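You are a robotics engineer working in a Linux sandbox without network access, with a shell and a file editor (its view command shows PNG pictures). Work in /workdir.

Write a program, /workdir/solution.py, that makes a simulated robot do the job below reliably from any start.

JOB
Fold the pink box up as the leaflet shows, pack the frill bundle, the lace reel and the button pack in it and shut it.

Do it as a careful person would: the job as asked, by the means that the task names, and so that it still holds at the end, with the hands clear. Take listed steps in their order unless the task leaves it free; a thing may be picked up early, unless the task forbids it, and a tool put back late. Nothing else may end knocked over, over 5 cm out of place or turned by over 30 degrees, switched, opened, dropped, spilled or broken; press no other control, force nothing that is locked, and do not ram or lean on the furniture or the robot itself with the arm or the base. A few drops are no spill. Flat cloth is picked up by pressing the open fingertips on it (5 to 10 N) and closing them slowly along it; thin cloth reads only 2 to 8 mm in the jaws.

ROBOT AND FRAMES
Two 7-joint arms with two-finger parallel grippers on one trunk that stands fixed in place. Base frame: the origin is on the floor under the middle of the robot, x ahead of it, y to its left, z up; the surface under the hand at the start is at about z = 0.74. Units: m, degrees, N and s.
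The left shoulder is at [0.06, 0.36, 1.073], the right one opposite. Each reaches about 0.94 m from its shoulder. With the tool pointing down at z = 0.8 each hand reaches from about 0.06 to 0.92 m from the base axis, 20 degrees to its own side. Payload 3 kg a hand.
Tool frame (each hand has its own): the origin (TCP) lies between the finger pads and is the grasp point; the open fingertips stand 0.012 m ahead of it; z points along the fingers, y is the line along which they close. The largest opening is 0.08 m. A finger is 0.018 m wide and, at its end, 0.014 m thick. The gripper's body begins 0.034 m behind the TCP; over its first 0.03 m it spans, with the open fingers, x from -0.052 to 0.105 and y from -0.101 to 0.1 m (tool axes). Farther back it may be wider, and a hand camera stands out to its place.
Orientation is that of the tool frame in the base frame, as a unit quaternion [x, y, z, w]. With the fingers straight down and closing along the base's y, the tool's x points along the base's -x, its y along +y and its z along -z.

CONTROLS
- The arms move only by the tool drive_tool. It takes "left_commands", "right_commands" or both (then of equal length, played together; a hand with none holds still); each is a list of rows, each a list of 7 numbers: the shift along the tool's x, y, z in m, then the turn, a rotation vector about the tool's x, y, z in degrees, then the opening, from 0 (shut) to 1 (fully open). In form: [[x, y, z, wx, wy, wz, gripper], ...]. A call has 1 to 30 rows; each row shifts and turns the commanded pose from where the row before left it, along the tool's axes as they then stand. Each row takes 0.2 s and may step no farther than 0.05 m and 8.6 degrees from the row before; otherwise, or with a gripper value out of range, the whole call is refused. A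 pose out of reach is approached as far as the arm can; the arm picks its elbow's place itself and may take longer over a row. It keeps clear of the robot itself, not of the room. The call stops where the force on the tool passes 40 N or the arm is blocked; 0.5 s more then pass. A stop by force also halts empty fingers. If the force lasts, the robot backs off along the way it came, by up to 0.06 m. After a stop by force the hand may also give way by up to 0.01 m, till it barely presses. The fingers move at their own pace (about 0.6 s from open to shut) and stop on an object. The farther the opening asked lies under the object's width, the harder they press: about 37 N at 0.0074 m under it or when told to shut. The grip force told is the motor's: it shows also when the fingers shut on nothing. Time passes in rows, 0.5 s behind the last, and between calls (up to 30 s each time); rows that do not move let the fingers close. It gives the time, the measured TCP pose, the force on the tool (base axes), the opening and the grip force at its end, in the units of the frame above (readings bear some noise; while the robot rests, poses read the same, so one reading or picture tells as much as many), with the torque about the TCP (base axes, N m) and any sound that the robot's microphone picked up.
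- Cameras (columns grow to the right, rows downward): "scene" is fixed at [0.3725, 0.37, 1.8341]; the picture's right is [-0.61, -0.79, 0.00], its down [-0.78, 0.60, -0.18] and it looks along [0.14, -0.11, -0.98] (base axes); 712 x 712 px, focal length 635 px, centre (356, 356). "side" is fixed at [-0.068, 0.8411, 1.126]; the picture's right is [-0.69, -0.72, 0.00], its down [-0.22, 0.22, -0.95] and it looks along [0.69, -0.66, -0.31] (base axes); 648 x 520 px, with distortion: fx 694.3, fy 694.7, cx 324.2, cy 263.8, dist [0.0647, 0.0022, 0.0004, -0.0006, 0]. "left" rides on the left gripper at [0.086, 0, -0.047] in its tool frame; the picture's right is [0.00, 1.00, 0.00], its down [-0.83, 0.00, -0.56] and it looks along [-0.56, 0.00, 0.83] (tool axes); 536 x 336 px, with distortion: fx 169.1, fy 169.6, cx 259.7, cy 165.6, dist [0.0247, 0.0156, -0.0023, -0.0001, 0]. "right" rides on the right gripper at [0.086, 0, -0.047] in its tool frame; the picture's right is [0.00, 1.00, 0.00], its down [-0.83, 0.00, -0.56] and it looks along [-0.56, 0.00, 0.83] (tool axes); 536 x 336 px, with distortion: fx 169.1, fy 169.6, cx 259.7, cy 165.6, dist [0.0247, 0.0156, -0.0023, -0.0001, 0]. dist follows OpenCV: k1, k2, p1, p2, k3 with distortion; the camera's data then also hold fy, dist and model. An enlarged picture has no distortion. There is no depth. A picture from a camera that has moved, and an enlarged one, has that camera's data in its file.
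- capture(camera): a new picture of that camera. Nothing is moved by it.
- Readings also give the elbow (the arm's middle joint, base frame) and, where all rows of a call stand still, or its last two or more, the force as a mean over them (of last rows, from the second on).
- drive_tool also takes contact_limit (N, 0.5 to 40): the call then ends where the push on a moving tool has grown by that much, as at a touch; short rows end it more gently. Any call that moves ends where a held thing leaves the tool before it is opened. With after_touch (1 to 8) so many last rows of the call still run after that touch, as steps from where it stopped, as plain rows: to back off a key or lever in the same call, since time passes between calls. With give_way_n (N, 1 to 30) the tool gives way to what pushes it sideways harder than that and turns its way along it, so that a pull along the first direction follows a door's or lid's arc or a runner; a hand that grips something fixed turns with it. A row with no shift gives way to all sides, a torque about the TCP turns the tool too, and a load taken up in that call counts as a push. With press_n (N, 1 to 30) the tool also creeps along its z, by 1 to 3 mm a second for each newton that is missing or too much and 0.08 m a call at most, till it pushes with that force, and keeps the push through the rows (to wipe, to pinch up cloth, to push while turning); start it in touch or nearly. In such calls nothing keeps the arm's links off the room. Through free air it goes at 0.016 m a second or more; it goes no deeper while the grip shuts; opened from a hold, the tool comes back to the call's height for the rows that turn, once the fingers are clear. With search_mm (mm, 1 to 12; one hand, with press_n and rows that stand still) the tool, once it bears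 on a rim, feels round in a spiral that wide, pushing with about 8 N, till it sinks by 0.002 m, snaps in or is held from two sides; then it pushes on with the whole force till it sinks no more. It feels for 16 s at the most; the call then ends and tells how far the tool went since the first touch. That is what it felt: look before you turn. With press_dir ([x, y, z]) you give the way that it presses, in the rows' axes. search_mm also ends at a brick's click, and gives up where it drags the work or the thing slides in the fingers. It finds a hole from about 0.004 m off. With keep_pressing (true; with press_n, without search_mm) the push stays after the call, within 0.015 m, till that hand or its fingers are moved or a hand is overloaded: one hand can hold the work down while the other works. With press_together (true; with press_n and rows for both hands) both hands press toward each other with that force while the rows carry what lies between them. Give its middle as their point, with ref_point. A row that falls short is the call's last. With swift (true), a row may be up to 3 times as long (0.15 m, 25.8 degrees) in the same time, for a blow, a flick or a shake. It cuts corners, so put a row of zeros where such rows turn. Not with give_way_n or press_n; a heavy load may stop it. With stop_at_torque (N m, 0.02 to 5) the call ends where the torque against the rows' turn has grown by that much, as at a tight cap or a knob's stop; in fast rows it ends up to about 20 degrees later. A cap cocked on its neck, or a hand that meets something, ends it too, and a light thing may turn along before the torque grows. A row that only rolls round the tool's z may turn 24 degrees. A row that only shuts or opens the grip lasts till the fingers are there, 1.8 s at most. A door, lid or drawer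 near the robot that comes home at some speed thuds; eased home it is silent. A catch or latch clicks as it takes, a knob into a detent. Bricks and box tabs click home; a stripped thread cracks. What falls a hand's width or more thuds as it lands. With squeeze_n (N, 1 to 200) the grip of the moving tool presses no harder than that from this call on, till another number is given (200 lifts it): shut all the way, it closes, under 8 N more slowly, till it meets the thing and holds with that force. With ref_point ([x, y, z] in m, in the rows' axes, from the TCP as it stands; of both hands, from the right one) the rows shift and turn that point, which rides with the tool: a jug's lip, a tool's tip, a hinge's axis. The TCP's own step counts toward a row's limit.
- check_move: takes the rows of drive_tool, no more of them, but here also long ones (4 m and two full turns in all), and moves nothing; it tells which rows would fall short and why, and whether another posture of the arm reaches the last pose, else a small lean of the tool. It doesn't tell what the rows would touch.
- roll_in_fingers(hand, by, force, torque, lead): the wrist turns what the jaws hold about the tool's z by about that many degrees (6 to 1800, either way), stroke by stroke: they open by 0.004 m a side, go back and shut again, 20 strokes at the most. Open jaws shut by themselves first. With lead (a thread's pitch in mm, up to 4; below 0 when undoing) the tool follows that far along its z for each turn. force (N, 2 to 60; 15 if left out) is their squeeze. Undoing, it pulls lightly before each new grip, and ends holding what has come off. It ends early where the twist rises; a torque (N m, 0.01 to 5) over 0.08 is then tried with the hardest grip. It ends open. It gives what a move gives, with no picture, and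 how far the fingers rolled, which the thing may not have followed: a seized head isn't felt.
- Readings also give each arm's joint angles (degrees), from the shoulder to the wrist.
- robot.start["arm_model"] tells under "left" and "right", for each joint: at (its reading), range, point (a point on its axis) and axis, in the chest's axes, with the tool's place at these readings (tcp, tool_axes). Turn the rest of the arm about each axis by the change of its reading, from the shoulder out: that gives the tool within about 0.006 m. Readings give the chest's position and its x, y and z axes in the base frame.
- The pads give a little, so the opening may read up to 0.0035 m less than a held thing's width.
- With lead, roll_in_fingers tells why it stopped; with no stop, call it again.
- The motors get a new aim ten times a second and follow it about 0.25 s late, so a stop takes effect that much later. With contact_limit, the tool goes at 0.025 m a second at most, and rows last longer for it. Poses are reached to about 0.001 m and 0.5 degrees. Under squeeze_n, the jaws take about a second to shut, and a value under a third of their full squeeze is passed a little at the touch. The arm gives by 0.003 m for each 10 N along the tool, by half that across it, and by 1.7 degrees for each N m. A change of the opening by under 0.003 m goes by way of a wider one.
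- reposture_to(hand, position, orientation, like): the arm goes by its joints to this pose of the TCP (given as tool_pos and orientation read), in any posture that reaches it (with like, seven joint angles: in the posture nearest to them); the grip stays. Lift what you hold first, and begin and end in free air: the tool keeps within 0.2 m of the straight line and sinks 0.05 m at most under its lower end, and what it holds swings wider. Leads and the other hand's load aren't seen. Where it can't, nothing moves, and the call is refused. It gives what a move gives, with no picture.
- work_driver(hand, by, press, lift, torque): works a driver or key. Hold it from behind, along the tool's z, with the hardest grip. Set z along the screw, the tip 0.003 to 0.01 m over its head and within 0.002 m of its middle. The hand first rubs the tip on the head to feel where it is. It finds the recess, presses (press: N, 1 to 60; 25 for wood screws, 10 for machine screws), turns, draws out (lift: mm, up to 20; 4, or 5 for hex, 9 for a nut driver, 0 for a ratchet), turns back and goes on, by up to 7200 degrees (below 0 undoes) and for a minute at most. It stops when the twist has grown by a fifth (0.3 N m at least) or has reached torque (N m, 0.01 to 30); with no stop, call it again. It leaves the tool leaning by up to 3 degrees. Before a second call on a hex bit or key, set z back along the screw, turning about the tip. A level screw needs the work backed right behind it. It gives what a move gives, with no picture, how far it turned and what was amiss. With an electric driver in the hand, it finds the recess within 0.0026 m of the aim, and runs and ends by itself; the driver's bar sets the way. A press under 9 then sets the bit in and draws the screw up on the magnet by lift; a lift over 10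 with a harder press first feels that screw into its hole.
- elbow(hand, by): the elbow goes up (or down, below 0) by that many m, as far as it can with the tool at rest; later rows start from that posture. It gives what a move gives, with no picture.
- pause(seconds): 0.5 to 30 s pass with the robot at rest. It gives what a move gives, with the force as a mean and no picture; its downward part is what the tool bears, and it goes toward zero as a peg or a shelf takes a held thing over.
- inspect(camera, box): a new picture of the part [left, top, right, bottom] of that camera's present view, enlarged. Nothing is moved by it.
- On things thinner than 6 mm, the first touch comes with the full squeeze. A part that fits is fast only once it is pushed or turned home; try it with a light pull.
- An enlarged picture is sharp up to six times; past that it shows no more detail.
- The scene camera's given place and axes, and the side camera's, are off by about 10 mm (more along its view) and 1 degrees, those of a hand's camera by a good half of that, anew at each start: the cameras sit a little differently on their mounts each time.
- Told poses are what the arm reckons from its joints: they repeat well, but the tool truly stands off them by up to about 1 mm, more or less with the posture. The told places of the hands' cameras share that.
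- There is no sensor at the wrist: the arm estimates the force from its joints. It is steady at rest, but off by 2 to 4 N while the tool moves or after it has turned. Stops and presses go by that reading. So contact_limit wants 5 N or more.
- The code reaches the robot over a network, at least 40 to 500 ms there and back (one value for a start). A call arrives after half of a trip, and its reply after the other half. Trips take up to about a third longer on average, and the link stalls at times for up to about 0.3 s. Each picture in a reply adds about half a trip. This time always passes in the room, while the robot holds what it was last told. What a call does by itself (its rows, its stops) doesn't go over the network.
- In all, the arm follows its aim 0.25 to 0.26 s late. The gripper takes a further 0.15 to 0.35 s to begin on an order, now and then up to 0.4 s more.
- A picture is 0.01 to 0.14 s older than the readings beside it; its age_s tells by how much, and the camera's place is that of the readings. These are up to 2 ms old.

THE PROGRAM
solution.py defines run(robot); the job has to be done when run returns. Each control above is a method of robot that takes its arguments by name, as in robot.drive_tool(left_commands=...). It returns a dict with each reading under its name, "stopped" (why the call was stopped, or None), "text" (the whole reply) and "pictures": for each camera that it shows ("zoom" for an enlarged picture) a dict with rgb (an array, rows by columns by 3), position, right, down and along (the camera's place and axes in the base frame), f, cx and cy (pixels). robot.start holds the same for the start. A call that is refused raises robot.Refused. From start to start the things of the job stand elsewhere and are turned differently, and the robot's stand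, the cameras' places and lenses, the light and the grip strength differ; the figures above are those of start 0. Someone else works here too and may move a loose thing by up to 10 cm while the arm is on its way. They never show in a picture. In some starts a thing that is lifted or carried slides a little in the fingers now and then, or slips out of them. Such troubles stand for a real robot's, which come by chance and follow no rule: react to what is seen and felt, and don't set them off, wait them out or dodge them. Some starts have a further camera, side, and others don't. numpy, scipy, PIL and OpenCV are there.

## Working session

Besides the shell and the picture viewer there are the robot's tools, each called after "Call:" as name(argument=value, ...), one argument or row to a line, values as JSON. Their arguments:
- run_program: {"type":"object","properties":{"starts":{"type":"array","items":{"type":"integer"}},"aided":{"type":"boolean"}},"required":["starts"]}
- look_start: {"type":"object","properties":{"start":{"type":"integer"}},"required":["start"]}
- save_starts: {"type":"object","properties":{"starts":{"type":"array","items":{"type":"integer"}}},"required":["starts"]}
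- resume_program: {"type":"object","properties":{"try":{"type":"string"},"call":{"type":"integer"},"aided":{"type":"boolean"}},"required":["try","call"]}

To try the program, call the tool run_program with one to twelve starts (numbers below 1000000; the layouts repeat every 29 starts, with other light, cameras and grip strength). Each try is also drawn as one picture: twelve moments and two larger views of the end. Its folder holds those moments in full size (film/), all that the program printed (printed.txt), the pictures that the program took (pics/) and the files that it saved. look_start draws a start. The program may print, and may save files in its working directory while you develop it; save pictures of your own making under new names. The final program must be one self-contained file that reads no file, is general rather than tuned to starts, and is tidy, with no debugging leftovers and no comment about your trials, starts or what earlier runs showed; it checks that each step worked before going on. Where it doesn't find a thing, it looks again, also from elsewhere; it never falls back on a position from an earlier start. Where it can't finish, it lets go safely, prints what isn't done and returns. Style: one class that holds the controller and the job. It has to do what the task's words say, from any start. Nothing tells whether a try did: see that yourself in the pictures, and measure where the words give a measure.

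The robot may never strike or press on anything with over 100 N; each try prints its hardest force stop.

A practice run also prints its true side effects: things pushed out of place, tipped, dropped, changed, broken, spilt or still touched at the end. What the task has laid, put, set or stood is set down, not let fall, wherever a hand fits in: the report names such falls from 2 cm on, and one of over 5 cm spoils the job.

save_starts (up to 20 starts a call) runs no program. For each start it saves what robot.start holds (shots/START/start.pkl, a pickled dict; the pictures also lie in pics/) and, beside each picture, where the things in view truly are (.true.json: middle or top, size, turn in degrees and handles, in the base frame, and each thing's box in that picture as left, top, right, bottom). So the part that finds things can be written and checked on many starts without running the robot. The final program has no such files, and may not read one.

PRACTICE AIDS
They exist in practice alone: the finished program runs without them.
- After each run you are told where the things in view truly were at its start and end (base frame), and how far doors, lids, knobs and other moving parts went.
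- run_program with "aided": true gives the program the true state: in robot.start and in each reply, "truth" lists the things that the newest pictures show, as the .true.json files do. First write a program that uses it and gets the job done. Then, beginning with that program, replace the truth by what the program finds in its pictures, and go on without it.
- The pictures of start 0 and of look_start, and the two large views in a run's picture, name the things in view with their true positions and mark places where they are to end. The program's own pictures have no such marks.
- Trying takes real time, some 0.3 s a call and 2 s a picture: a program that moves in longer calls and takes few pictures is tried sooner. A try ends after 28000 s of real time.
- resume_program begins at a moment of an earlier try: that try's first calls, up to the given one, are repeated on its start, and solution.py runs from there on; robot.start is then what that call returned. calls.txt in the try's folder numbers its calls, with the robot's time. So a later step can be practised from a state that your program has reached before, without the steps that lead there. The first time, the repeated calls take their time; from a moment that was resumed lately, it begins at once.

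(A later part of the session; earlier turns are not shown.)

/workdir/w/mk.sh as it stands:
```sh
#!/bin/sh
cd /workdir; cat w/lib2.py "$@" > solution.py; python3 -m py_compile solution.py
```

```bash
cd /workdir/f; ls -la; cat mk.sh; cat a_head.py a2_model.py b_motion.py
```

```text
total 180
drwxr-xr-x 2 agent agent  4096 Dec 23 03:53 .
drwxr-xr-x 9 agent agent  4096 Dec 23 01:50 ..
-rw-r--r-- 1 agent agent  3359 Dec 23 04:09 a2_model.py
-rw-r--r-- 1 agent agent  2001 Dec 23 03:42 a_head.py
-rw-r--r-- 1 agent agent   527 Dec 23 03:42 ang.py
-rw-r--r-- 1 agent agent  9093 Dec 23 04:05 b_motion.py
-rw-r--r-- 1 agent agent 16228 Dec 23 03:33 c_vision.py
-rw-r--r-- 1 agent agent  6086 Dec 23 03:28 d_survey.py
-rw-r--r-- 1 agent agent   537 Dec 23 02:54 data.py
-rw-r--r-- 1 agent agent  6426 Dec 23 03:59 dev.py
-rw-r--r-- 1 agent agent  5522 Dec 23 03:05 e_items.py
-rw-r--r-- 1 agent agent 10547 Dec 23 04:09 f_fold.py
-rw-r--r-- 1 agent agent  2619 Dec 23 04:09 g_lid.py
-rw-r--r-- 1 agent agent   909 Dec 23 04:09 g_z.py
-rw-r--r-- 1 agent agent    81 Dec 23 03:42 m1.py
-rw-r--r-- 1 agent agent   375 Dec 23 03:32 m2.py
-rwxr-xr-x 1 agent agent   768 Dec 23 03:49 mk.sh
-rw-r--r-- 1 agent agent   900 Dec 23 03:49 names.py
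-rw-r--r-- 1 agent agent  1744 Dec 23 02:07 off.py
-rw-r--r-- 1 agent agent 10079 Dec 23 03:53 old_fold.txt
-rw-r--r-- 1 agent agent  1204 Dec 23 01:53 p1.py
-rw-r--r-- 1 agent agent   913 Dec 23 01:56 t1.py
-rw-r--r-- 1 agent agent  1348 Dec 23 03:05 t10.py
-rw-r--r-- 1 agent agent   494 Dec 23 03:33 t11.py
-rw-r--r-- 1 agent agent   962 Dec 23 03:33 t12.py
-rw-r--r-- 1 agent agent  1471 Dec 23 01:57 t2.py
-rw-r--r-- 1 agent agent  1947 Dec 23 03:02 t3.py
-rw-r--r-- 1 agent agent  1539 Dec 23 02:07 t4.py
-rw-r--r-- 1 agent agent   875 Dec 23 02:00 t5.py
-rw-r--r-- 1 agent agent  1020 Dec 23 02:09 t6.py
-rw-r--r-- 1 agent agent   803 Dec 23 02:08 t7.py
-rw-r--r-- 1 agent agent  1019 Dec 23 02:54 t8.py
-rw-r--r-- 1 agent agent   755 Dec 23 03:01 t9.py
#!/bin/sh
# usage: f/mk.sh main.py [run_prefix step]
cd /workdir; cat f/a_head.py f/a2_model.py f/b_motion.py f/c_vision.py f/d_survey.py f/e_items.py f/f_fold.py $(ls f/g_*.py 2>/dev/null) f/dev.py > solution.py
if [ -n "$2" ]; then python3 - "$2" "$3" >> solution.py <<'P'
import sys,glob,pickle,base64
r=glob.glob('/workdir/runs/%s*'%sys.argv[1])[0]; k=sys.argv[2]; k=int(k) if k.isdigit() else k
S=pickle.load(open(r+'/snaps.pkl','rb')); n,s=S[k]; n+=len(open(r+'/calls.txt').read().strip().split('\n'))-S['end'] if 'end' in S else 0
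print('STATE=%r'%base64.b64encode(s)); print(r,'call',n,file=sys.stderr)
P
else echo "STATE=None" >> solution.py; fi
echo "FIRST=${3:-0}" >> solution.py; cat $1 >> solution.py; python3 -m py_compile solution.py
python3 f/names.py
"""Folds the pink mailer box, packs frill bundle, lace reel and button pack in it and shuts it.

Lengths are in mm and angles in degrees. Poses of the fingertips are given in the box frame: its
origin lies on the table under the middle of the box's base, X points toward the robot, Y toward
the lid and Z up. The arm at the front wall's end is FRONT, the one at the lid's end is LID.
"""
import re

import cv2
import numpy as np
from scipy import ndimage
from scipy.spatial.transform import Rotation

EX, EY, EZ = np.eye(3)
TABLE = 740.0
ARMS = FRONT, LID = -1, 1
SIDES = FAR, NEAR = -1, 1
HANDS = ('left', 'right')
TIP = 12.0
FINGER = 14.0
HALF_PAD = 9.0
HALF_CARD = 1.33


def sin(angle):
    return np.sin(np.radians(angle))


def cos(angle):
    return np.cos(np.radians(angle))


def vec(*values):
    return np.array(values, float)


def turn(rotation_vector):
    return Rotation.from_rotvec(rotation_vector, degrees=True).as_matrix()


def turn_between(first, second):
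    return Rotation.from_matrix(first.T @ second).as_rotvec(degrees=True)


def wrap(angle, period=360.0):
    return (angle + period / 2) % period - period / 2


def tool_pose(tip, along, camera, gap=None):
    """TCP, tool axes and opening for fingertips at tip that point along, the hand camera on the given side."""
    z = along / np.linalg.norm(along)
    x = camera - z * (camera @ z)
    x = x / np.linalg.norm(x)
    return tip - TIP * z, np.column_stack([x, np.cross(z, x), z]), gap


def heading(angle):
    return vec(cos(angle), sin(angle))


def underside(angle):
    """The outer normal of a panel that has been raised by angle, as (out, up)."""
    return vec(sin(angle), -cos(angle))


def leading_corner(angle, lean, length, lap):
    """Where, as (out, up) from the crease, the corner of a leaning finger is that pushes a panel from outside."""
    edge = length * heading(angle) + HALF_CARD * underside(angle)
    return edge - lap * (vec(sin(lean), cos(lean)) if angle + lean < 90 else heading(angle))


def on_lid(back, lid, along, out=0):
    """Y and Z of the place along the lid from its crease and out from its middle plane, at these creases' angles."""
    return vec(81.5, HALF_CARD) + 53.2 * heading(back) + along * heading(back + lid) + out * underside(back + lid)


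def mirrored(half):
    return half + [(-x, y) for x, y in reversed(half)]


def oblong(length, width):
    return mirrored([(length / 2, -width / 2), (length / 2, width / 2)])


def blank_panels():
    """Each panel of the flat blank: its parent, a point on its crease, the way out from there, its outline."""
    panels = {
        'base': (None, (0, 0), (0, 0), mirrored([(101.5, -81.5), (101.5, 81.5)])),
        'front wall': ('base', (0, -81.5), (0, -1), mirrored([(103, -134.5), (103, -81.5)])),
        'wall top': ('front wall', (0, -134.5), (0, -1), mirrored([(99, -141.3), (99, -134.5)])),
        'inner wall': ('wall top', (0, -141.3), (0, -1), mirrored(
            [(38, -194), (39, -197), (72.5, -197), (73.5, -194), (95.7, -194), (99, -141.3)])),
        'back wall': ('base', (0, 81.5), (0, 1), mirrored([(101.2, 81.5), (101.2, 134.7)])),
        'lid': ('back wall', (0, 134.7), (0, 1), mirrored([(98, 134.7), (98, 287.7)])),
        'flap': ('lid', (0, 287.7), (0, 1), mirrored([(92.6, 287.7), (80.6, 332)])),
    }
    wing = [(97.2, 141), (106.7, 142.7), (113.7, 147.5), (125, 158.7), (133.7, 172.5), (142.5, 189.7), (142.5, 262.5), (97.2, 281)]
    wall = [(101.5, -79.6), (154.7, -79.6), (154.7, 77), (101.5, 77)]
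    ear = [(105, 78.3), (105, 138.5), (142.9, 138.5), (152.9, 118.5), (152.9, 78.3)]
    for side in (FAR, NEAR):
        panels['side', side] = 'base', (side * 101.5, 0), (side, 0), vec(*wall) * (side, 1)
        panels['wing', side] = 'lid', (side * 97.2, 0), (side, 0), vec(*wing) * (side, 1)
        for end in (FRONT, LID):
            panels['ear', side, end] = ('side', side), (0, end * 78.3), (0, end), vec(*ear) * (side, end) - (0, 1.3)
    return panels


def spaced(outline, spacing):
    """Points along a closed outline, its corners among them."""
    corners = vec(*outline)
    return np.vstack([np.linspace(start, end, int(np.linalg.norm(end - start) / spacing) + 1, endpoint=False)
                      for start, end in zip(corners, np.roll(corners, -1, axis=0))])


PANELS = blank_panels()
PANEL_RIMS = [spaced(panel[3], 6) for panel in PANELS.values()]
CREASES = list(PANELS)[1:]
CREASE_AXES = np.cross([(*PANELS[name][2], 0) for name in CREASES], EZ)
MOUNT_SPREAD = vec(6, 6, 6, 0.6, 0.6, 0.6)
FLAT_SPREAD = vec(30, 30, 10, *[0.01] * len(CREASES))
PAIRS = {'side': (101.5, 53.0, 0), 'wing': (97.2, 45.3, 224)}
BOX = 'pink box'
ITEM_HEIGHT = 20.0
ITEMS = {'frill bundle': (100, 52), 'lace reel': (52, 52), 'button pack': (80, 40)}
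RING = [(26 * cos(angle), 26 * sin(angle)) for angle in range(0, 360, 15)]
ITEM_RIMS = {
    'frill bundle': {10: oblong(84, 52), 20: oblong(76, 44)},
    'lace reel': {0: RING, 20: RING},
    'button pack': {0: oblong(80, 40), 20: oblong(80, 40)},
}
GRASP_HEIGHT = 9.0
SHOULDER = (60, 360)
BLANK_AREA = mirrored([(125, -235), (170, -150), (170, 150), (155, 290), (110, 370)])
WORK_AREA = mirrored([(150, -300), (210, -230), (250, -40), (250, 200), (190, 315)])
CELL = 5
MAP = np.stack(np.meshgrid(np.arange(200, 900, CELL), np.arange(-750, 750, CELL), [TABLE], indexing='ij'), axis=-1)[:, :, 0]

class BoxPacker:
    def __init__(self, robot):
        self.robot = robot
        self.reading = robot.start
        self.hand = {FRONT: 'left', LID: 'right'}
        self.aim = {hand: self.measured(hand) for hand in HANDS}
        self.opening = {hand: self.reading[hand + '_finger_gap'] * 1000 for hand in HANDS}
        self.clicks = 0
        self.white = {}
        self.box = np.zeros(3 + len(CREASES))
        self.items = {}
        self.mounts = {camera: np.zeros(6) for camera in ('scene', *HANDS)}
        self.set_frame((470, 0, 180))

    # ---------------------------------------------------------------- frames and poses

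    def set_frame(self, place):
        """Puts the box frame at (x, y, yaw); it is mirrored if the lid lies to the robot's left."""
        self.place = vec(*place)
        self.origin = vec(place[0], place[1], TABLE)
        self.axes = turn(EZ * place[2]) @ self.handedness()

    def handedness(self):
        return np.diag([1 if self.hand[LID] == 'right' else -1, 1, 1])

    def pose(self, tip, along=-EZ, camera=EX, gap=None):
        return tool_pose(self.origin + self.axes @ vec(*tip), self.axes @ along, self.axes @ camera, gap)

    def shifted(self, arm, by=(0, 0, 0), gap=None):
        position, axes = self.aim[self.hand[arm]]
        return position + self.axes @ vec(*by), axes, gap

    def lifted(self, arm, height):
        """The path straight up to a height, empty if the fingertips are higher already."""
        rise = height - self.tip(arm)[2]
        return [self.shifted(arm, (0, 0, rise))] if rise > 5 else []

    def pitched(self, pose, angle, pivot):
        """A pose turned about the line along X through pivot."""
        spin = self.axes @ turn(EX * angle) @ self.axes.T
        centre = self.origin + self.axes @ vec(*pivot)
        return centre + spin @ (pose[0] - centre), spin @ pose[1], pose[2]

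    def measured(self, hand):
        return (vec(*self.reading[hand + '_tool_pos']) * 1000,
                Rotation.from_quat(self.reading[hand + '_orientation']).as_matrix())

    def tip(self, arm):
        position, axes = self.measured(self.hand[arm])
        return self.axes.T @ (position + TIP * axes[:, 2] - self.origin)

    def gap(self, arm):
        return self.reading[self.hand[arm] + '_finger_gap'] * 1000

    def force(self, arm):
        return self.axes.T @ vec(*self.reading[self.hand[arm] + '_contact_force'])

    # ---------------------------------------------------------------- motion

    def interpolate(self, hand, path, step, swing):
        (position, axes), gap, poses = self.aim[hand], self.opening[hand], []
        for target, target_axes, new_gap in path:
            gap = gap if new_gap is None else new_gap
            spin = turn_between(axes, target_axes)
            count = int(np.ceil(max(np.linalg.norm(target - position) / step, np.linalg.norm(spin) / swing, 0.5) - 1e-6))
            poses += [(position + (target - position) * part, axes @ turn(spin * part), gap)
                      for part in np.arange(1, count + 1) / count]
            position, axes = target, target_axes
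        return poses

    def move_both(self, front, lid, step=45, swing=8, still=0, **options):
        """Plays the two arms' paths together; raises RuntimeError if they are not gone to their ends.

        Card that slides out from between open fingers is no reason to stop.
        """
        paths = {self.hand[arm]: self.interpolate(self.hand[arm], path, step, swing)
                 for arm, path in ((FRONT, front), (LID, lid)) if path}
        length = max(map(len, paths.values())) + still
        for first in range(0, length, 30):
            commands = {}
            for hand, poses in paths.items():
                rows = commands[hand + '_commands'] = []
                for index in range(first, min(first + 30, length)):
                    (position, axes), (target, target_axes, gap) = self.aim[hand], poses[min(index, len(poses) - 1)]
                    rows.append([*map(float, axes.T @ (target - position) / 1000),
                                 *map(float, turn_between(axes, target_axes)), float(np.clip(gap / 80, 0, 1))])
                    self.aim[hand], self.opening[hand] = (target, target_axes), gap
            self.reading = self.robot.drive_tool(**commands, **options)
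            self.clicks += self.reading['text'].count('click')
            stopped, short = self.reading['stopped'], 'short' in self.reading['text']
            for hand in HANDS:
                if stopped or hand in paths and (short or self.strayed(hand)):
                    self.aim[hand] = self.measured(hand)
            if stopped and 'left the tool' in stopped and self.opening[re.search(r'(\w+) hand', stopped)[1]] > 0:
                row = first + int(re.search(r'row (\d+)', stopped)[1])
                rest = [paths.get(self.hand[arm], []) for arm in ARMS]
                return self.move_both(*(poses[min(row, len(poses) - 1):] for poses in rest), step, swing, still, **options)
            if stopped and 'contact_limit' in options:
                return
            if stopped or short:
                raise RuntimeError(stopped or 'a pose is out of reach')

    def move(self, arm, *path, **options):
        self.move_both(*((path, ()) if arm == FRONT else ((), path)), **options)

    def strayed(self, hand):
        """True if a hand that nothing pushes is not where it was sent."""
        (position, axes), (target, target_axes) = self.measured(hand), self.aim[hand]
        free = np.linalg.norm(self.reading[hand + '_contact_force']) < 5
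        return free and (np.linalg.norm(position - target) > 4 or np.linalg.norm(turn_between(axes, target_axes)) > 2)

    def raise_elbows(self):
        """Brings back up an elbow that has swung to the side."""
        for hand, side in zip(HANDS, (1, -1)):
            tool, elbow = (vec(*self.reading[hand + part][:2]) * 1000 - vec(*SHOULDER) * (1, side)
                           for part in ('_tool_pos', '_elbow'))
            if abs(tool[0] * elbow[1] - tool[1] * elbow[0]) > 45 * np.linalg.norm(tool):
                self.reading = self.robot.elbow(hand=hand, by=0.15)

    def wait(self, seconds):
        self.reading = self.robot.pause(seconds=seconds)
        self.clicks += self.reading['text'].count('click')

    def move_pair(self, path, **options):
        """Moves both arms; path(arm) gives the poses of each."""
        self.move_both(path(FRONT), path(LID), **options)

    def carry(self, arms, goal, lift=0):
        """Takes the box, held by the given arms, and its frame to the goal (x, y, yaw)."""
        start, origin, axes = self.place, self.origin, self.axes
        paths = {arm: [] for arm in ARMS}
        for part, height in [(part, lift) for part in np.linspace(0, 1, 9)] + [(1, 0)]:
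            self.set_frame(start + part * (goal - start))
            spin = self.axes @ axes.T
            for arm in arms:
                position, tool = self.aim[self.hand[arm]]
                paths[arm].append((self.origin + spin @ (position - origin) + height * EZ, spin @ tool, None))
        self.box[:3] = goal
        self.move_pair(paths.get, step=14, swing=2)

    def grip(self, arm, thinnest, thickest, **options):
        self.move(arm, self.shifted(arm, gap=0), **options)
        if not thinnest <= self.gap(arm) <= thickest:
            raise RuntimeError(f'the fingers shut at {self.gap(arm):.0f} mm')

    def let_go(self, arm):
        self.move(arm, self.shifted(arm, gap=30))
        self.move(arm, self.shifted(arm, (0, 0, 75)))

    def feel_table(self, pose_at):
        """Sets both hands' tips on the table, pose_at(arm, height), and returns heights that just clear it."""
        def reached(arm, height):
            return height + self.measured(self.hand[arm])[0][2] - pose_at(arm, height)[0][2]

        self.move_pair(lambda arm: [pose_at(arm, 5)], step=8)
        self.move_pair(lambda arm: [pose_at(arm, -1.2)], step=0.8)
        felt = {arm: reached(arm, -1.2) for arm in ARMS}
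        if max(felt.values()) > 2.2:
            raise RuntimeError('a finger came down on something')
        heights = {arm: (felt[arm] if felt[arm] > -0.7 else 0.4) + 0.6 for arm in ARMS}
        self.move_pair(lambda arm: [pose_at(arm, heights[arm])], still=1)
        return {arm: heights[arm] + np.clip(heights[arm] - reached(arm, heights[arm]), 0, 0.6) for arm in ARMS}

    def withdraw(self):
        """Frees both hands from whatever they touch and lifts them."""
        for arm in ARMS:
            hand = self.hand[arm]
            self.aim[hand] = position, axes = self.measured(hand)
            if self.tip(arm)[2] < 140:
                back = position - 25 * axes[:, 2]
                for pose in ((position, axes, min(80, self.gap(arm) + 16)), (back, axes, None),
                             (vec(*back[:2], TABLE + 170), axes, None)):
                    try:
                        self.move(arm, pose, step=15)
                    except RuntimeError as trouble:
                        print(f'While drawing the {hand} hand back: {trouble}')
```

```bash
cd /workdir/f; cat c_vision.py d_survey.py
```

```text
    # ---------------------------------------------------------------- pictures

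    def take(self, camera):
        picture = self.robot.capture(camera=camera)['pictures'][camera]
        view = {'camera': camera, 'position': vec(*picture['position']) * 1000,
                'axes': vec(picture['right'], picture['down'], picture['along']),
                'focal': vec(picture['f'], picture.get('fy', picture['f'])),
                'centre': vec(picture['cx'], picture['cy']) - 0.5, 'dist': picture.get('dist', [0] * 5)}
        rgb = cv2.GaussianBlur(picture['rgb'].astype(np.float32), (0, 0), 0.7) + 1
        if camera not in self.white:
            self.white[camera] = self.table_colour(view, rgb)
        view['rgb'] = rgb / self.white[camera]
        if camera in HANDS:
            view['rgb'][self.own_fingers(view, rgb.shape[:2])] = np.nan
        return view

    def table_colour(self, view, rgb):
        spots = self.project(view, MAP[::2, ::2]).reshape(-1, 2)
        colours = np.column_stack([self.sample(rgb[..., channel], spots) for channel in range(3)])
        colours = colours[np.isfinite(colours[:, 0])]
        grey = colours[np.ptp(colours, axis=1) < 0.2 * colours.max(axis=1)]
        return np.median(grey[grey[:, 1] >= np.median(grey[:, 1]) * 0.8], axis=0).astype(np.float32)

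    def own_fingers(self, view, size):
        """The part of a hand camera's picture that the gripper itself fills."""
        position, axes = self.measured(view['camera'])
        half = self.reading[view['camera'] + '_finger_gap'] * 500
        parts = [[(x * wide, side * (half + y), z) for x in (-1, 1) for wide, y, z in
                  ((12, -4, 15), (12, 18, 15), (14, 31, -20), (14, 31, -36), (14, -4, -36))] for side in (-1, 1)]
        parts.append([(x, y, -31) for x in (-30, 30) for y in (-75, 75)] + [(0, y, -60) for y in (-75, 75)])
        mask = np.zeros(size, np.uint8)
        for corners in parts:
            pixels = self.project(view, position + vec(*corners) @ axes.T)
            cv2.fillConvexPoly(mask, cv2.convexHull(pixels.astype(np.int32)), 1)
        return ndimage.binary_dilation(mask, iterations=7)

    def project(self, view, points, mount=None):
        """Pixels of base-frame points; mount is the camera's shift and turn from where it is said to be."""
        mount = self.mounts[view['camera']] if mount is None else mount
        local = ((points - view['position']) @ view['axes'].T - mount[:3]) @ turn(mount[3:])
        x, y = np.moveaxis(np.clip(local[..., :2] / np.maximum(local[..., 2:], 1), -2.5, 2.5), -1, 0)
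        k1, k2, p1, p2, k3 = view['dist']
        r2 = x * x + y * y
        scale = 1 + r2 * (k1 + r2 * (k2 + r2 * k3)) + 2 * (p1 * y + p2 * x)
        return np.stack([x * scale + p2 * r2, y * scale + p1 * r2], axis=-1) * view['focal'] + view['centre']

    @staticmethod
    def sample(image, pixels):
        return ndimage.map_coordinates(image, [pixels[..., 1], pixels[..., 0]], order=1, cval=np.nan)

    @staticmethod
    def likeness(view, thing):
        """From 0 to 1, how much each pixel has the thing's colour; NaN where the gripper hides the view."""
        if thing not in view:
            red, green, blue = np.moveaxis(view['rgb'], -1, 0)
            total = red + green + blue
            if thing == BOX:
                pink = (red - 2 * green + blue) / total / 0.14
                value = np.minimum(pink, 5 - 2 * pink)
            elif thing == 'lace reel':
                value = (np.minimum(red, green) - blue) / total / 0.11 - 0.2
            elif thing == 'button pack':
                value = (np.minimum(green, blue) - red) / total / 0.2
            else:
                bright = np.nan_to_num(total, nan=3)
                ground, dots = ndimage.grey_opening(bright, 5), ndimage.grey_closing(bright, 5)
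                around = ndimage.uniform_filter(ndimage.grey_closing(ground, 111), 31)
                tint = np.maximum(red - blue, blue - red - 0.06 * total).clip(0) / total
                value = np.minimum((0.66 - (2 * ground - dots) / around) / 0.25, 1.2) - 14 * tint
            view[thing] = np.clip(value, 0, 1)
        return view[thing]

    # ---------------------------------------------------------------- finding things

    def frames(self, thing, state):
        """Axes and origin of each plate of a thing whose state is x, y, yaw and its creases' angles."""
        axes = turn(EZ * state[2]) @ self.handedness()
        if thing != BOX:
            return axes[None], vec(state[0], state[1], TABLE)[None]
        placed = {'base': (axes, vec(state[0], state[1], TABLE + HALF_CARD))}
        for name, bend in zip(CREASES, turn(CREASE_AXES * state[3:, None])):
            parent, crease = PANELS[name][0], vec(*PANELS[name][1], 0)
            axes, origin = placed[parent]
            placed[name] = axes @ bend, origin + axes @ (crease - bend @ crease)
        return tuple(np.array(part) for part in zip(*placed.values()))

    def rims(self, thing, state, view):
        """Points along the edges of the thing's coloured faces: in their plates' axes, and the plate of each."""
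        if thing != BOX:
            loops = [np.insert(spaced(rim, 4), 2, height, axis=1) for height, rim in ITEM_RIMS[thing].items()]
            plates = [0] * len(loops)
        else:
            axes, origins = self.frames(thing, state)
            facing = np.sign(np.sum((view['position'] - origins) * axes[:, :, 2], axis=1))
            loops = [np.insert(rim, 2, face * depth, axis=1)
                     for rim, face in zip(PANEL_RIMS, facing) for depth in (0, HALF_CARD)]
            plates = np.arange(len(loops)) // 2
        tangents = np.vstack([np.roll(loop, -1, axis=0) - loop for loop in loops])
        return np.vstack(loops) + tangents / 2, tangents, np.repeat(plates, [len(loop) for loop in loops])

    def placed(self, thing, state, points, plates):
        axes, origins = self.frames(thing, state)
        return np.einsum('nij,nj->ni', axes[plates], points) + origins[plates]

    def silhouette(self, thing, state, view):
        """The thing's mask in a view, three times enlarged."""
        points, tangents, plates = self.rims(thing, state, view)
        pixels = self.project(view, self.placed(thing, state, points - tangents / 2, plates))
        mask = np.zeros(np.multiply(view['rgb'].shape[:2], 3), np.uint8)
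        for plate in np.unique(plates):
            hull = cv2.convexHull(np.round((pixels[plates == plate] * 3 + 1) * 8).astype(np.int32))
            cv2.fillConvexPoly(mask, hull, 1, shift=3)
        return mask

    def contour(self, thing, state, view, reach):
        """Points of the thing's outline in a view, their outward normals, and where the picture has that edge."""
        points, tangents, plates = self.rims(thing, state, view)
        pixels = self.project(view, self.placed(thing, state, points, plates))
        ahead = self.project(view, self.placed(thing, state, points + tangents / 2, plates)) - pixels
        length = np.linalg.norm(ahead, axis=1)
        normals = ahead[:, ::-1] * (1, -1) / (length[:, None] + 1e-9)
        across = pixels[:, None] + normals[:, None] * vec(-2.5, -0.8, 0.8, 2.5)[:, None]
        covered = ndimage.map_coordinates(self.silhouette(thing, state, view), (across * 3 + 1).T[::-1], order=0, cval=1).T
        outward = (covered == (1, 1, 0, 0)).all(axis=1) * 1 - (covered == (0, 0, 1, 1)).all(axis=1)
        normals *= outward[:, None]
        offsets = np.arange(-reach - 1.5, reach + 1.6, 0.5)
        profile = self.sample(self.likeness(view, thing), pixels[:, None] + normals[:, None] * offsets[:, None])
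        keep = (outward != 0) & (length > 0.2) & np.isfinite(profile).all(axis=1)
        drop, offsets = (profile[keep, :-6] - profile[keep, 6:]), offsets[3:-3]
        best = np.argmax(drop * (1 - 0.4 * (offsets / reach) ** 2), axis=1)
        weight = np.maximum(drop - 0.6 * drop[np.arange(len(drop)), best, None], 0)
        weight *= np.abs(offsets - offsets[best, None]) < 2.1
        shift = np.where(drop[np.arange(len(drop)), best] > 0.3, weight @ offsets / (weight.sum(axis=1) + 1e-9), np.nan)
        return points[keep], plates[keep], normals[keep], pixels[keep] + normals[keep] * shift[:, None], shift

    def fit(self, thing, state, spread, views, cameras=(), reaches=(9, 6, 4, 3, 3)):
        """Fits a state, known to about spread, to the thing's outline; the named cameras' mounts are fitted too.

        Returns the state and the share of the outline that the pictures bear out.
        """
        size = len(state)
        prior = np.concatenate([state, *(self.mounts[camera] for camera in cameras)])
        spread = np.concatenate([spread, *(MOUNT_SPREAD * (1 if camera in HANDS else 2) for camera in cameras)])
        values = prior.copy()

        def misfit(values, matches):
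            mounts = dict(zip(cameras, values[size:].reshape(-1, 6)))
            axes, origins = self.frames(thing, values[:size])
            parts = []
            for view, (points, plates, normals, seen) in zip(views, matches):
                world = np.einsum('nij,nj->ni', axes[plates], points) + origins[plates]
                parts.append(np.sum((self.project(view, world, mounts.get(view['camera'])) - seen) * normals, axis=1))
            return np.concatenate(parts)

        for reach in reaches:
            contours = [self.contour(thing, values[:size], view, reach) for view in views]
            matches = [[part[np.isfinite(found[-1])] for part in found[:-1]] for found in contours]
            for _ in range(2):
                errors = misfit(values, matches)
                slopes = np.column_stack([misfit(values + step, matches) - errors for step in np.diag(spread / 100)]) * 100
                weights = 1 / (1 + (errors / (reach / 3)) ** 2) ** 2 / (reach / 3) ** 2
                change = np.linalg.solve(slopes.T * weights @ slopes + np.eye(len(values)),
                                         (prior - values) / spread - slopes.T * weights @ errors)
                values = values + change * spread
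            self.mounts.update(zip(cameras, values[size:].reshape(-1, 6)))
        return values[:size], self.borne_out(thing, values[:size], views)

    def borne_out(self, thing, state, views):
        shifts = np.concatenate([self.contour(thing, state, view, 4)[-1] for view in views])
        return np.sum(np.abs(shifts) < 2) / max(len(shifts), 30)

    def search(self, thing, state, views, spots, yaws):
        """The spot and yaw at which the thing's colour is on it and not around it, and how well (up to 1)."""
        home = np.concatenate([(0, 0, 0), state[3:]])
        if thing == BOX:
            points, _, plates = self.rims(thing, state, views[0])
            rim = self.placed(thing, home, points, plates)
            middles = np.array([rim[plates == plate].mean(axis=0) for plate in np.unique(plates)])
            inside = (rim + 0.3 * (middles[plates] - rim))[::23]
            hull = rim[cv2.convexHull(rim[:, :2].astype(np.float32), returnPoints=False)[:, 0]]
            outside = np.insert(spaced(hull[:, :2] + 25 * np.sign(hull[:, :2]), 60), 2, TABLE, axis=1)
        else:
            rim = spaced(ITEM_RIMS[thing][ITEM_HEIGHT], 25)[::2 if thing == 'lace reel' else 1]
            inside = np.insert(rim * (1 - 8 / np.ptp(rim, axis=0)), 2, TABLE + ITEM_HEIGHT, axis=1)
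            outside = np.insert(rim * (1 + 30 / np.ptp(rim, axis=0)), 2, TABLE + ITEM_HEIGHT / 2, axis=1)
            if thing == 'lace reel':
                outside = np.vstack([outside[::3], inside * (0.4, 0.4, 1)])
        best = state, -np.inf
        for yaw in yaws:
            world = np.vstack([inside, outside]) @ turn(EZ * yaw).T + np.insert(spots, 2, 0, axis=1)[:, None]
            total, count = 0, 0.1
            for view in views:
                seen = self.sample(self.likeness(view, thing), self.project(view, world))
                on, around = seen[:, :len(inside)], seen[:, len(inside):]
                known = np.isfinite(on).mean(axis=1) * np.isfinite(around).mean(axis=1)
                known *= self.steepness(view, world[:, 0]) ** 3
                inner, square, outer = (np.nansum(part, axis=1) / (np.isfinite(part).sum(axis=1) + 1e-6)
                                        for part in (on, on ** 2, around))
                patchy = np.sqrt(np.abs(square - inner ** 2))
                total, count = total + known * (inner - outer - patchy / 2), count + known
            scores = total / count
            if scores.max() > best[1]:
                best = np.concatenate([spots[scores.argmax()], [yaw], state[3:]]), scores.max()
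        return best

    @staticmethod
    def steepness(view, points):
        return (view['position'][2] - points[..., 2]) / np.linalg.norm(view['position'] - points, axis=-1)

    @staticmethod
    def spots_around(place, reach, spacing):
        offsets = np.arange(-reach, reach + 1, spacing)
        return np.stack(np.meshgrid(place[0] + offsets, place[1] + offsets), axis=-1).reshape(-1, 2)

    def find_item(self, name, views, spots):
        """The item's x, y and yaw if it shows at one of the spots, else None."""
        yaws = [0] if name == 'lace reel' else range(0, 180, 20)
        state, _ = self.search(name, np.zeros(3), views, spots, yaws)
        yaws = [0] if name == 'lace reel' else state[2] + np.arange(-16, 17, 4)
        state, score = self.search(name, state, views, self.spots_around(state, 12, 2), yaws)
        self.score = score
        if score < 0.3:
            return None
        fits = [self.fit(name, state + (*along * heading(state[2]), 0), vec(3, 3, 4), views, reaches=(5, 4, 3))
                for along in (0, -7, 7)]
        return max(fits, key=lambda found: found[1])[0]

    def overlap(self, state, views):
        """The pink pixels within the box's silhouette, less the others."""
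        return sum(np.nansum((2 * self.likeness(view, BOX) - 1) * self.silhouette(BOX, state, view)[1::3, 1::3])
                   for view in views)

    def find_box(self, views, loose):
        """Fits the box to the views, trying out the loose creases' angles; True if the pictures bear it out."""
        spread = np.concatenate([(10, 10, 4), [10 if name in loose else 3 for name in CREASES]])
        fits = [self.fit(BOX, self.box, spread, views)]
        if fits[0][1] < 0.8:
            state, _ = self.search(BOX, self.box, views, self.spots_around(self.box, 126, 7),
                                   self.box[2] + np.arange(-30, 31, 3))
            fits.append(self.fit(BOX, state, spread, views, reaches=(12, 9, 6, 4, 3)))
        state = max(fits, key=lambda found: found[1])[0]
        for name in loose:
            index = 3 + CREASES.index(name)
            trials = [np.where(np.arange(len(state)) == index, angle, state) for angle in (state[index], *range(0, 111, 10))]
            gains = vec(*(self.overlap(trial, views) for trial in trials))
            gains[0] += 60
            state = trials[gains.argmax()]
        fits.append(self.fit(BOX, state, spread, views, reaches=(6, 4, 3)))
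        state, share = max(fits, key=lambda found: found[1])
        self.share = share
        if share > 0.6:
            self.box = state
            self.set_frame(state[:3])
        return share > 0.6

    def angle(self, crease):
        return self.box[3 + CREASES.index(crease)]

    def expect(self, angles):
        for crease, angle in angles.items():
            self.box[3 + CREASES.index(crease)] = angle

    def look(self, *loose):
        """Lifts the hands and puts the box frame on the box as it now stands; loose creases may have any angle."""
        raised = self.angle('back wall') > 15
        for near, rise in ((0, 0), (-50, 60), (50, 110)):
            places = {FRONT: (near, -190, 200 + rise), LID: (near, 260 + 70 * raised, 200 + 30 * raised + rise)}
            self.move_pair(lambda arm: self.lifted(arm, 130) + [self.pose(places[arm], camera=arm * EY, gap=80)], still=3)
            self.raise_elbows()
            views = [self.take(hand) for hand in HANDS]
            if self.find_box(views, loose):
                return views
            loose = CREASES
        raise RuntimeError('the box was not made out')

    # ---------------------------------------------------------------- the table

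    def overview(self, x=420, y=450):
        """Views of the table, with the hands high over it on either side."""
        self.move_pair(lambda arm: self.lifted(arm, 230) + [
            tool_pose(vec(x, y * self.side_of(arm), TABLE + 290), -EZ - EX / 4, -EX, 80)], still=3)
        return [self.take(hand) for hand in HANDS]

    def side_of(self, arm):
        return 1 if self.hand[arm] == 'left' else -1

    def locate_blank(self):
        """Finds the flat blank and which end its lid is at. Returns the views taken."""
        spots = MAP[20:-20:5, 60:-60:5, :2].reshape(-1, 2)
        views = self.overview() + [self.take('scene')]
        rough, _ = self.search(BOX, np.zeros_like(self.box), views, spots, range(0, 360, 12))
        middle = rough[:2] + 70 * heading(rough[2] + 90)
        for back, apart, height, outward in ((40, 190, 230, 0), (0, 170, 200, 90)):
            self.move_pair(lambda arm: [self.hover((np.clip(middle[0], 470, 600) - back, middle[1] + apart * self.side_of(arm)),
                                                   180 - outward * self.side_of(arm), height)], still=3)
            views += [self.take(hand) for hand in HANDS]
        fits = []
        for yaw in (rough[2], rough[2] + 180):
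            near = self.spots_around(middle - 70 * heading(yaw + 90), 42, 7)
            state, _ = self.search(BOX, rough, views[3:], near, yaw + np.arange(-12, 13, 3))
            fits.append(self.fit(BOX, state, FLAT_SPREAD, views[3:], reaches=(14, 10, 7, 5)))
        self.box, _ = self.fit(BOX, max(fits, key=lambda found: found[1])[0], FLAT_SPREAD, views[3:], HANDS)
        self.hand = dict(zip(ARMS, HANDS if cos(self.box[2]) < 0 else HANDS[::-1]))
        self.set_frame(self.box[:3])
        return views

    def survey(self):
        """Finds the flat blank, and from several views of it how the cameras truly sit. Returns the high views."""
        for _ in range(4):
            for mount in self.mounts.values():
                mount[:] = 0
            views = self.locate_blank()
            close = views[3:]
            if self.borne_out(BOX, self.box, close) > 0.6:
                for reach, height, outward in ((210, 70, 90), (200, 110, -55)):
                    self.move_pair(lambda arm: [self.hover(self.origin + self.axes @ vec(0, 70 + arm * reach, 0),
                                                           180 - outward * self.side_of(arm), height)], still=3)
                    close += [self.take(hand) for hand in HANDS]
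                self.box, _ = self.fit(BOX, self.box, FLAT_SPREAD, close, HANDS, (9, 6, 4, 3, 3, 3))
                if all(self.borne_out(BOX, self.box, [view]) > 0.5 for view in close):
                    self.fit(BOX, self.box, FLAT_SPREAD / 1e4, views[2:3], ['scene'], (25, 18, 12, 9, 6, 4, 3))
                    self.set_frame(self.box[:3])
                    return views
            print('The views of the blank disagree; looking again.')
        raise RuntimeError('the flat box was not found')

    def footprint(self, outline, place, margin=0):
        """The cells of the table's map that an outline at (x, y, yaw) covers."""
        corners = vec(*outline) @ turn(EZ * place[2])[:2, :2].T + place[:2]
        cells = np.zeros(MAP.shape[:2], np.uint8)
        cv2.fillPoly(cells, [np.round((corners - MAP[0, 0, :2])[:, ::-1] / CELL).astype(np.int32)], 1)
        return self.clearance(cells > 0) <= margin

    @staticmethod
    def clearance(blocked):
        return np.minimum(cv2.distanceTransform((~blocked).astype(np.uint8), cv2.DIST_L2, 5), 1000) * CELL

    def item_cells(self, name, margin=0):
        return self.footprint(RING if name == 'lace reel' else oblong(*ITEMS[name]), self.items[name], margin)

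    def seek(self, name, views=()):
        """Finds an item anywhere on the table: in the views if it shows there, else from one place after another."""
        spots = MAP[::2, ::2][self.table[::2, ::2], :2]
        found = self.find_item(name, views, spots) if views else None
        for place in ((420, 450), (480, 170), (540, 400), (400, 200)):
            if found is None:
                found = self.find_item(name, self.overview(*place), spots)
        if found is None:
            raise RuntimeError(f'the {name} was not found')
        self.items[name] = found

    def seek_items(self, views):
        for name in ITEMS:
            self.seek(name, views)

    def from_above(self, view):
        pixels = self.project(view, MAP)
        return np.log([self.sample(view['rgb'][..., channel], pixels) for channel in range(3)])

    def map_table(self, views):
        """Finds the table by the tape along its edge, the items on it, and the cells where nothing else lies."""
        tape, bare = np.zeros((2, *MAP.shape[:2]), bool)
        for view in views:
            red, green, blue = colour = self.from_above(view)
            sharp = self.steepness(view, MAP) > 0.59
            even = np.hypot(*np.gradient(green)) < 0.035
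            tape |= sharp & (green - blue > 0.35) & (np.abs(red - green) < 0.2) & (green > -0.4)
            bare |= ndimage.binary_opening(sharp & even & (np.ptp(colour, axis=0) < 0.16) & (green > -0.6), np.ones((5, 5)))
        row = tape.sum(axis=1).argmax()
        if tape[row].sum() * CELL < 400:
            raise RuntimeError("the table's edge was not made out")
        ends = np.percentile(MAP[row, tape[row], 1], (1, 99))
        self.edge = MAP[row, 0, 0] - 20
        self.table = (MAP[..., 0] > self.edge + 20) & (MAP[..., 1] > ends[0] - 110) & (MAP[..., 1] < ends[1] + 110)
        self.seek_items([view for view in views if view['camera'] in HANDS])
        bare |= np.any([self.footprint(panel[3], self.box, 15) for panel in PANELS.values()], axis=0)
        bare |= np.any([self.item_cells(name, 12) for name in ITEMS], axis=0) | (MAP[..., 0] < self.edge + 45)
        parts, _ = ndimage.label(bare & self.table)
        self.bare = ndimage.binary_closing(parts == np.bincount(parts[parts > 0]).argmax(), iterations=2)
```

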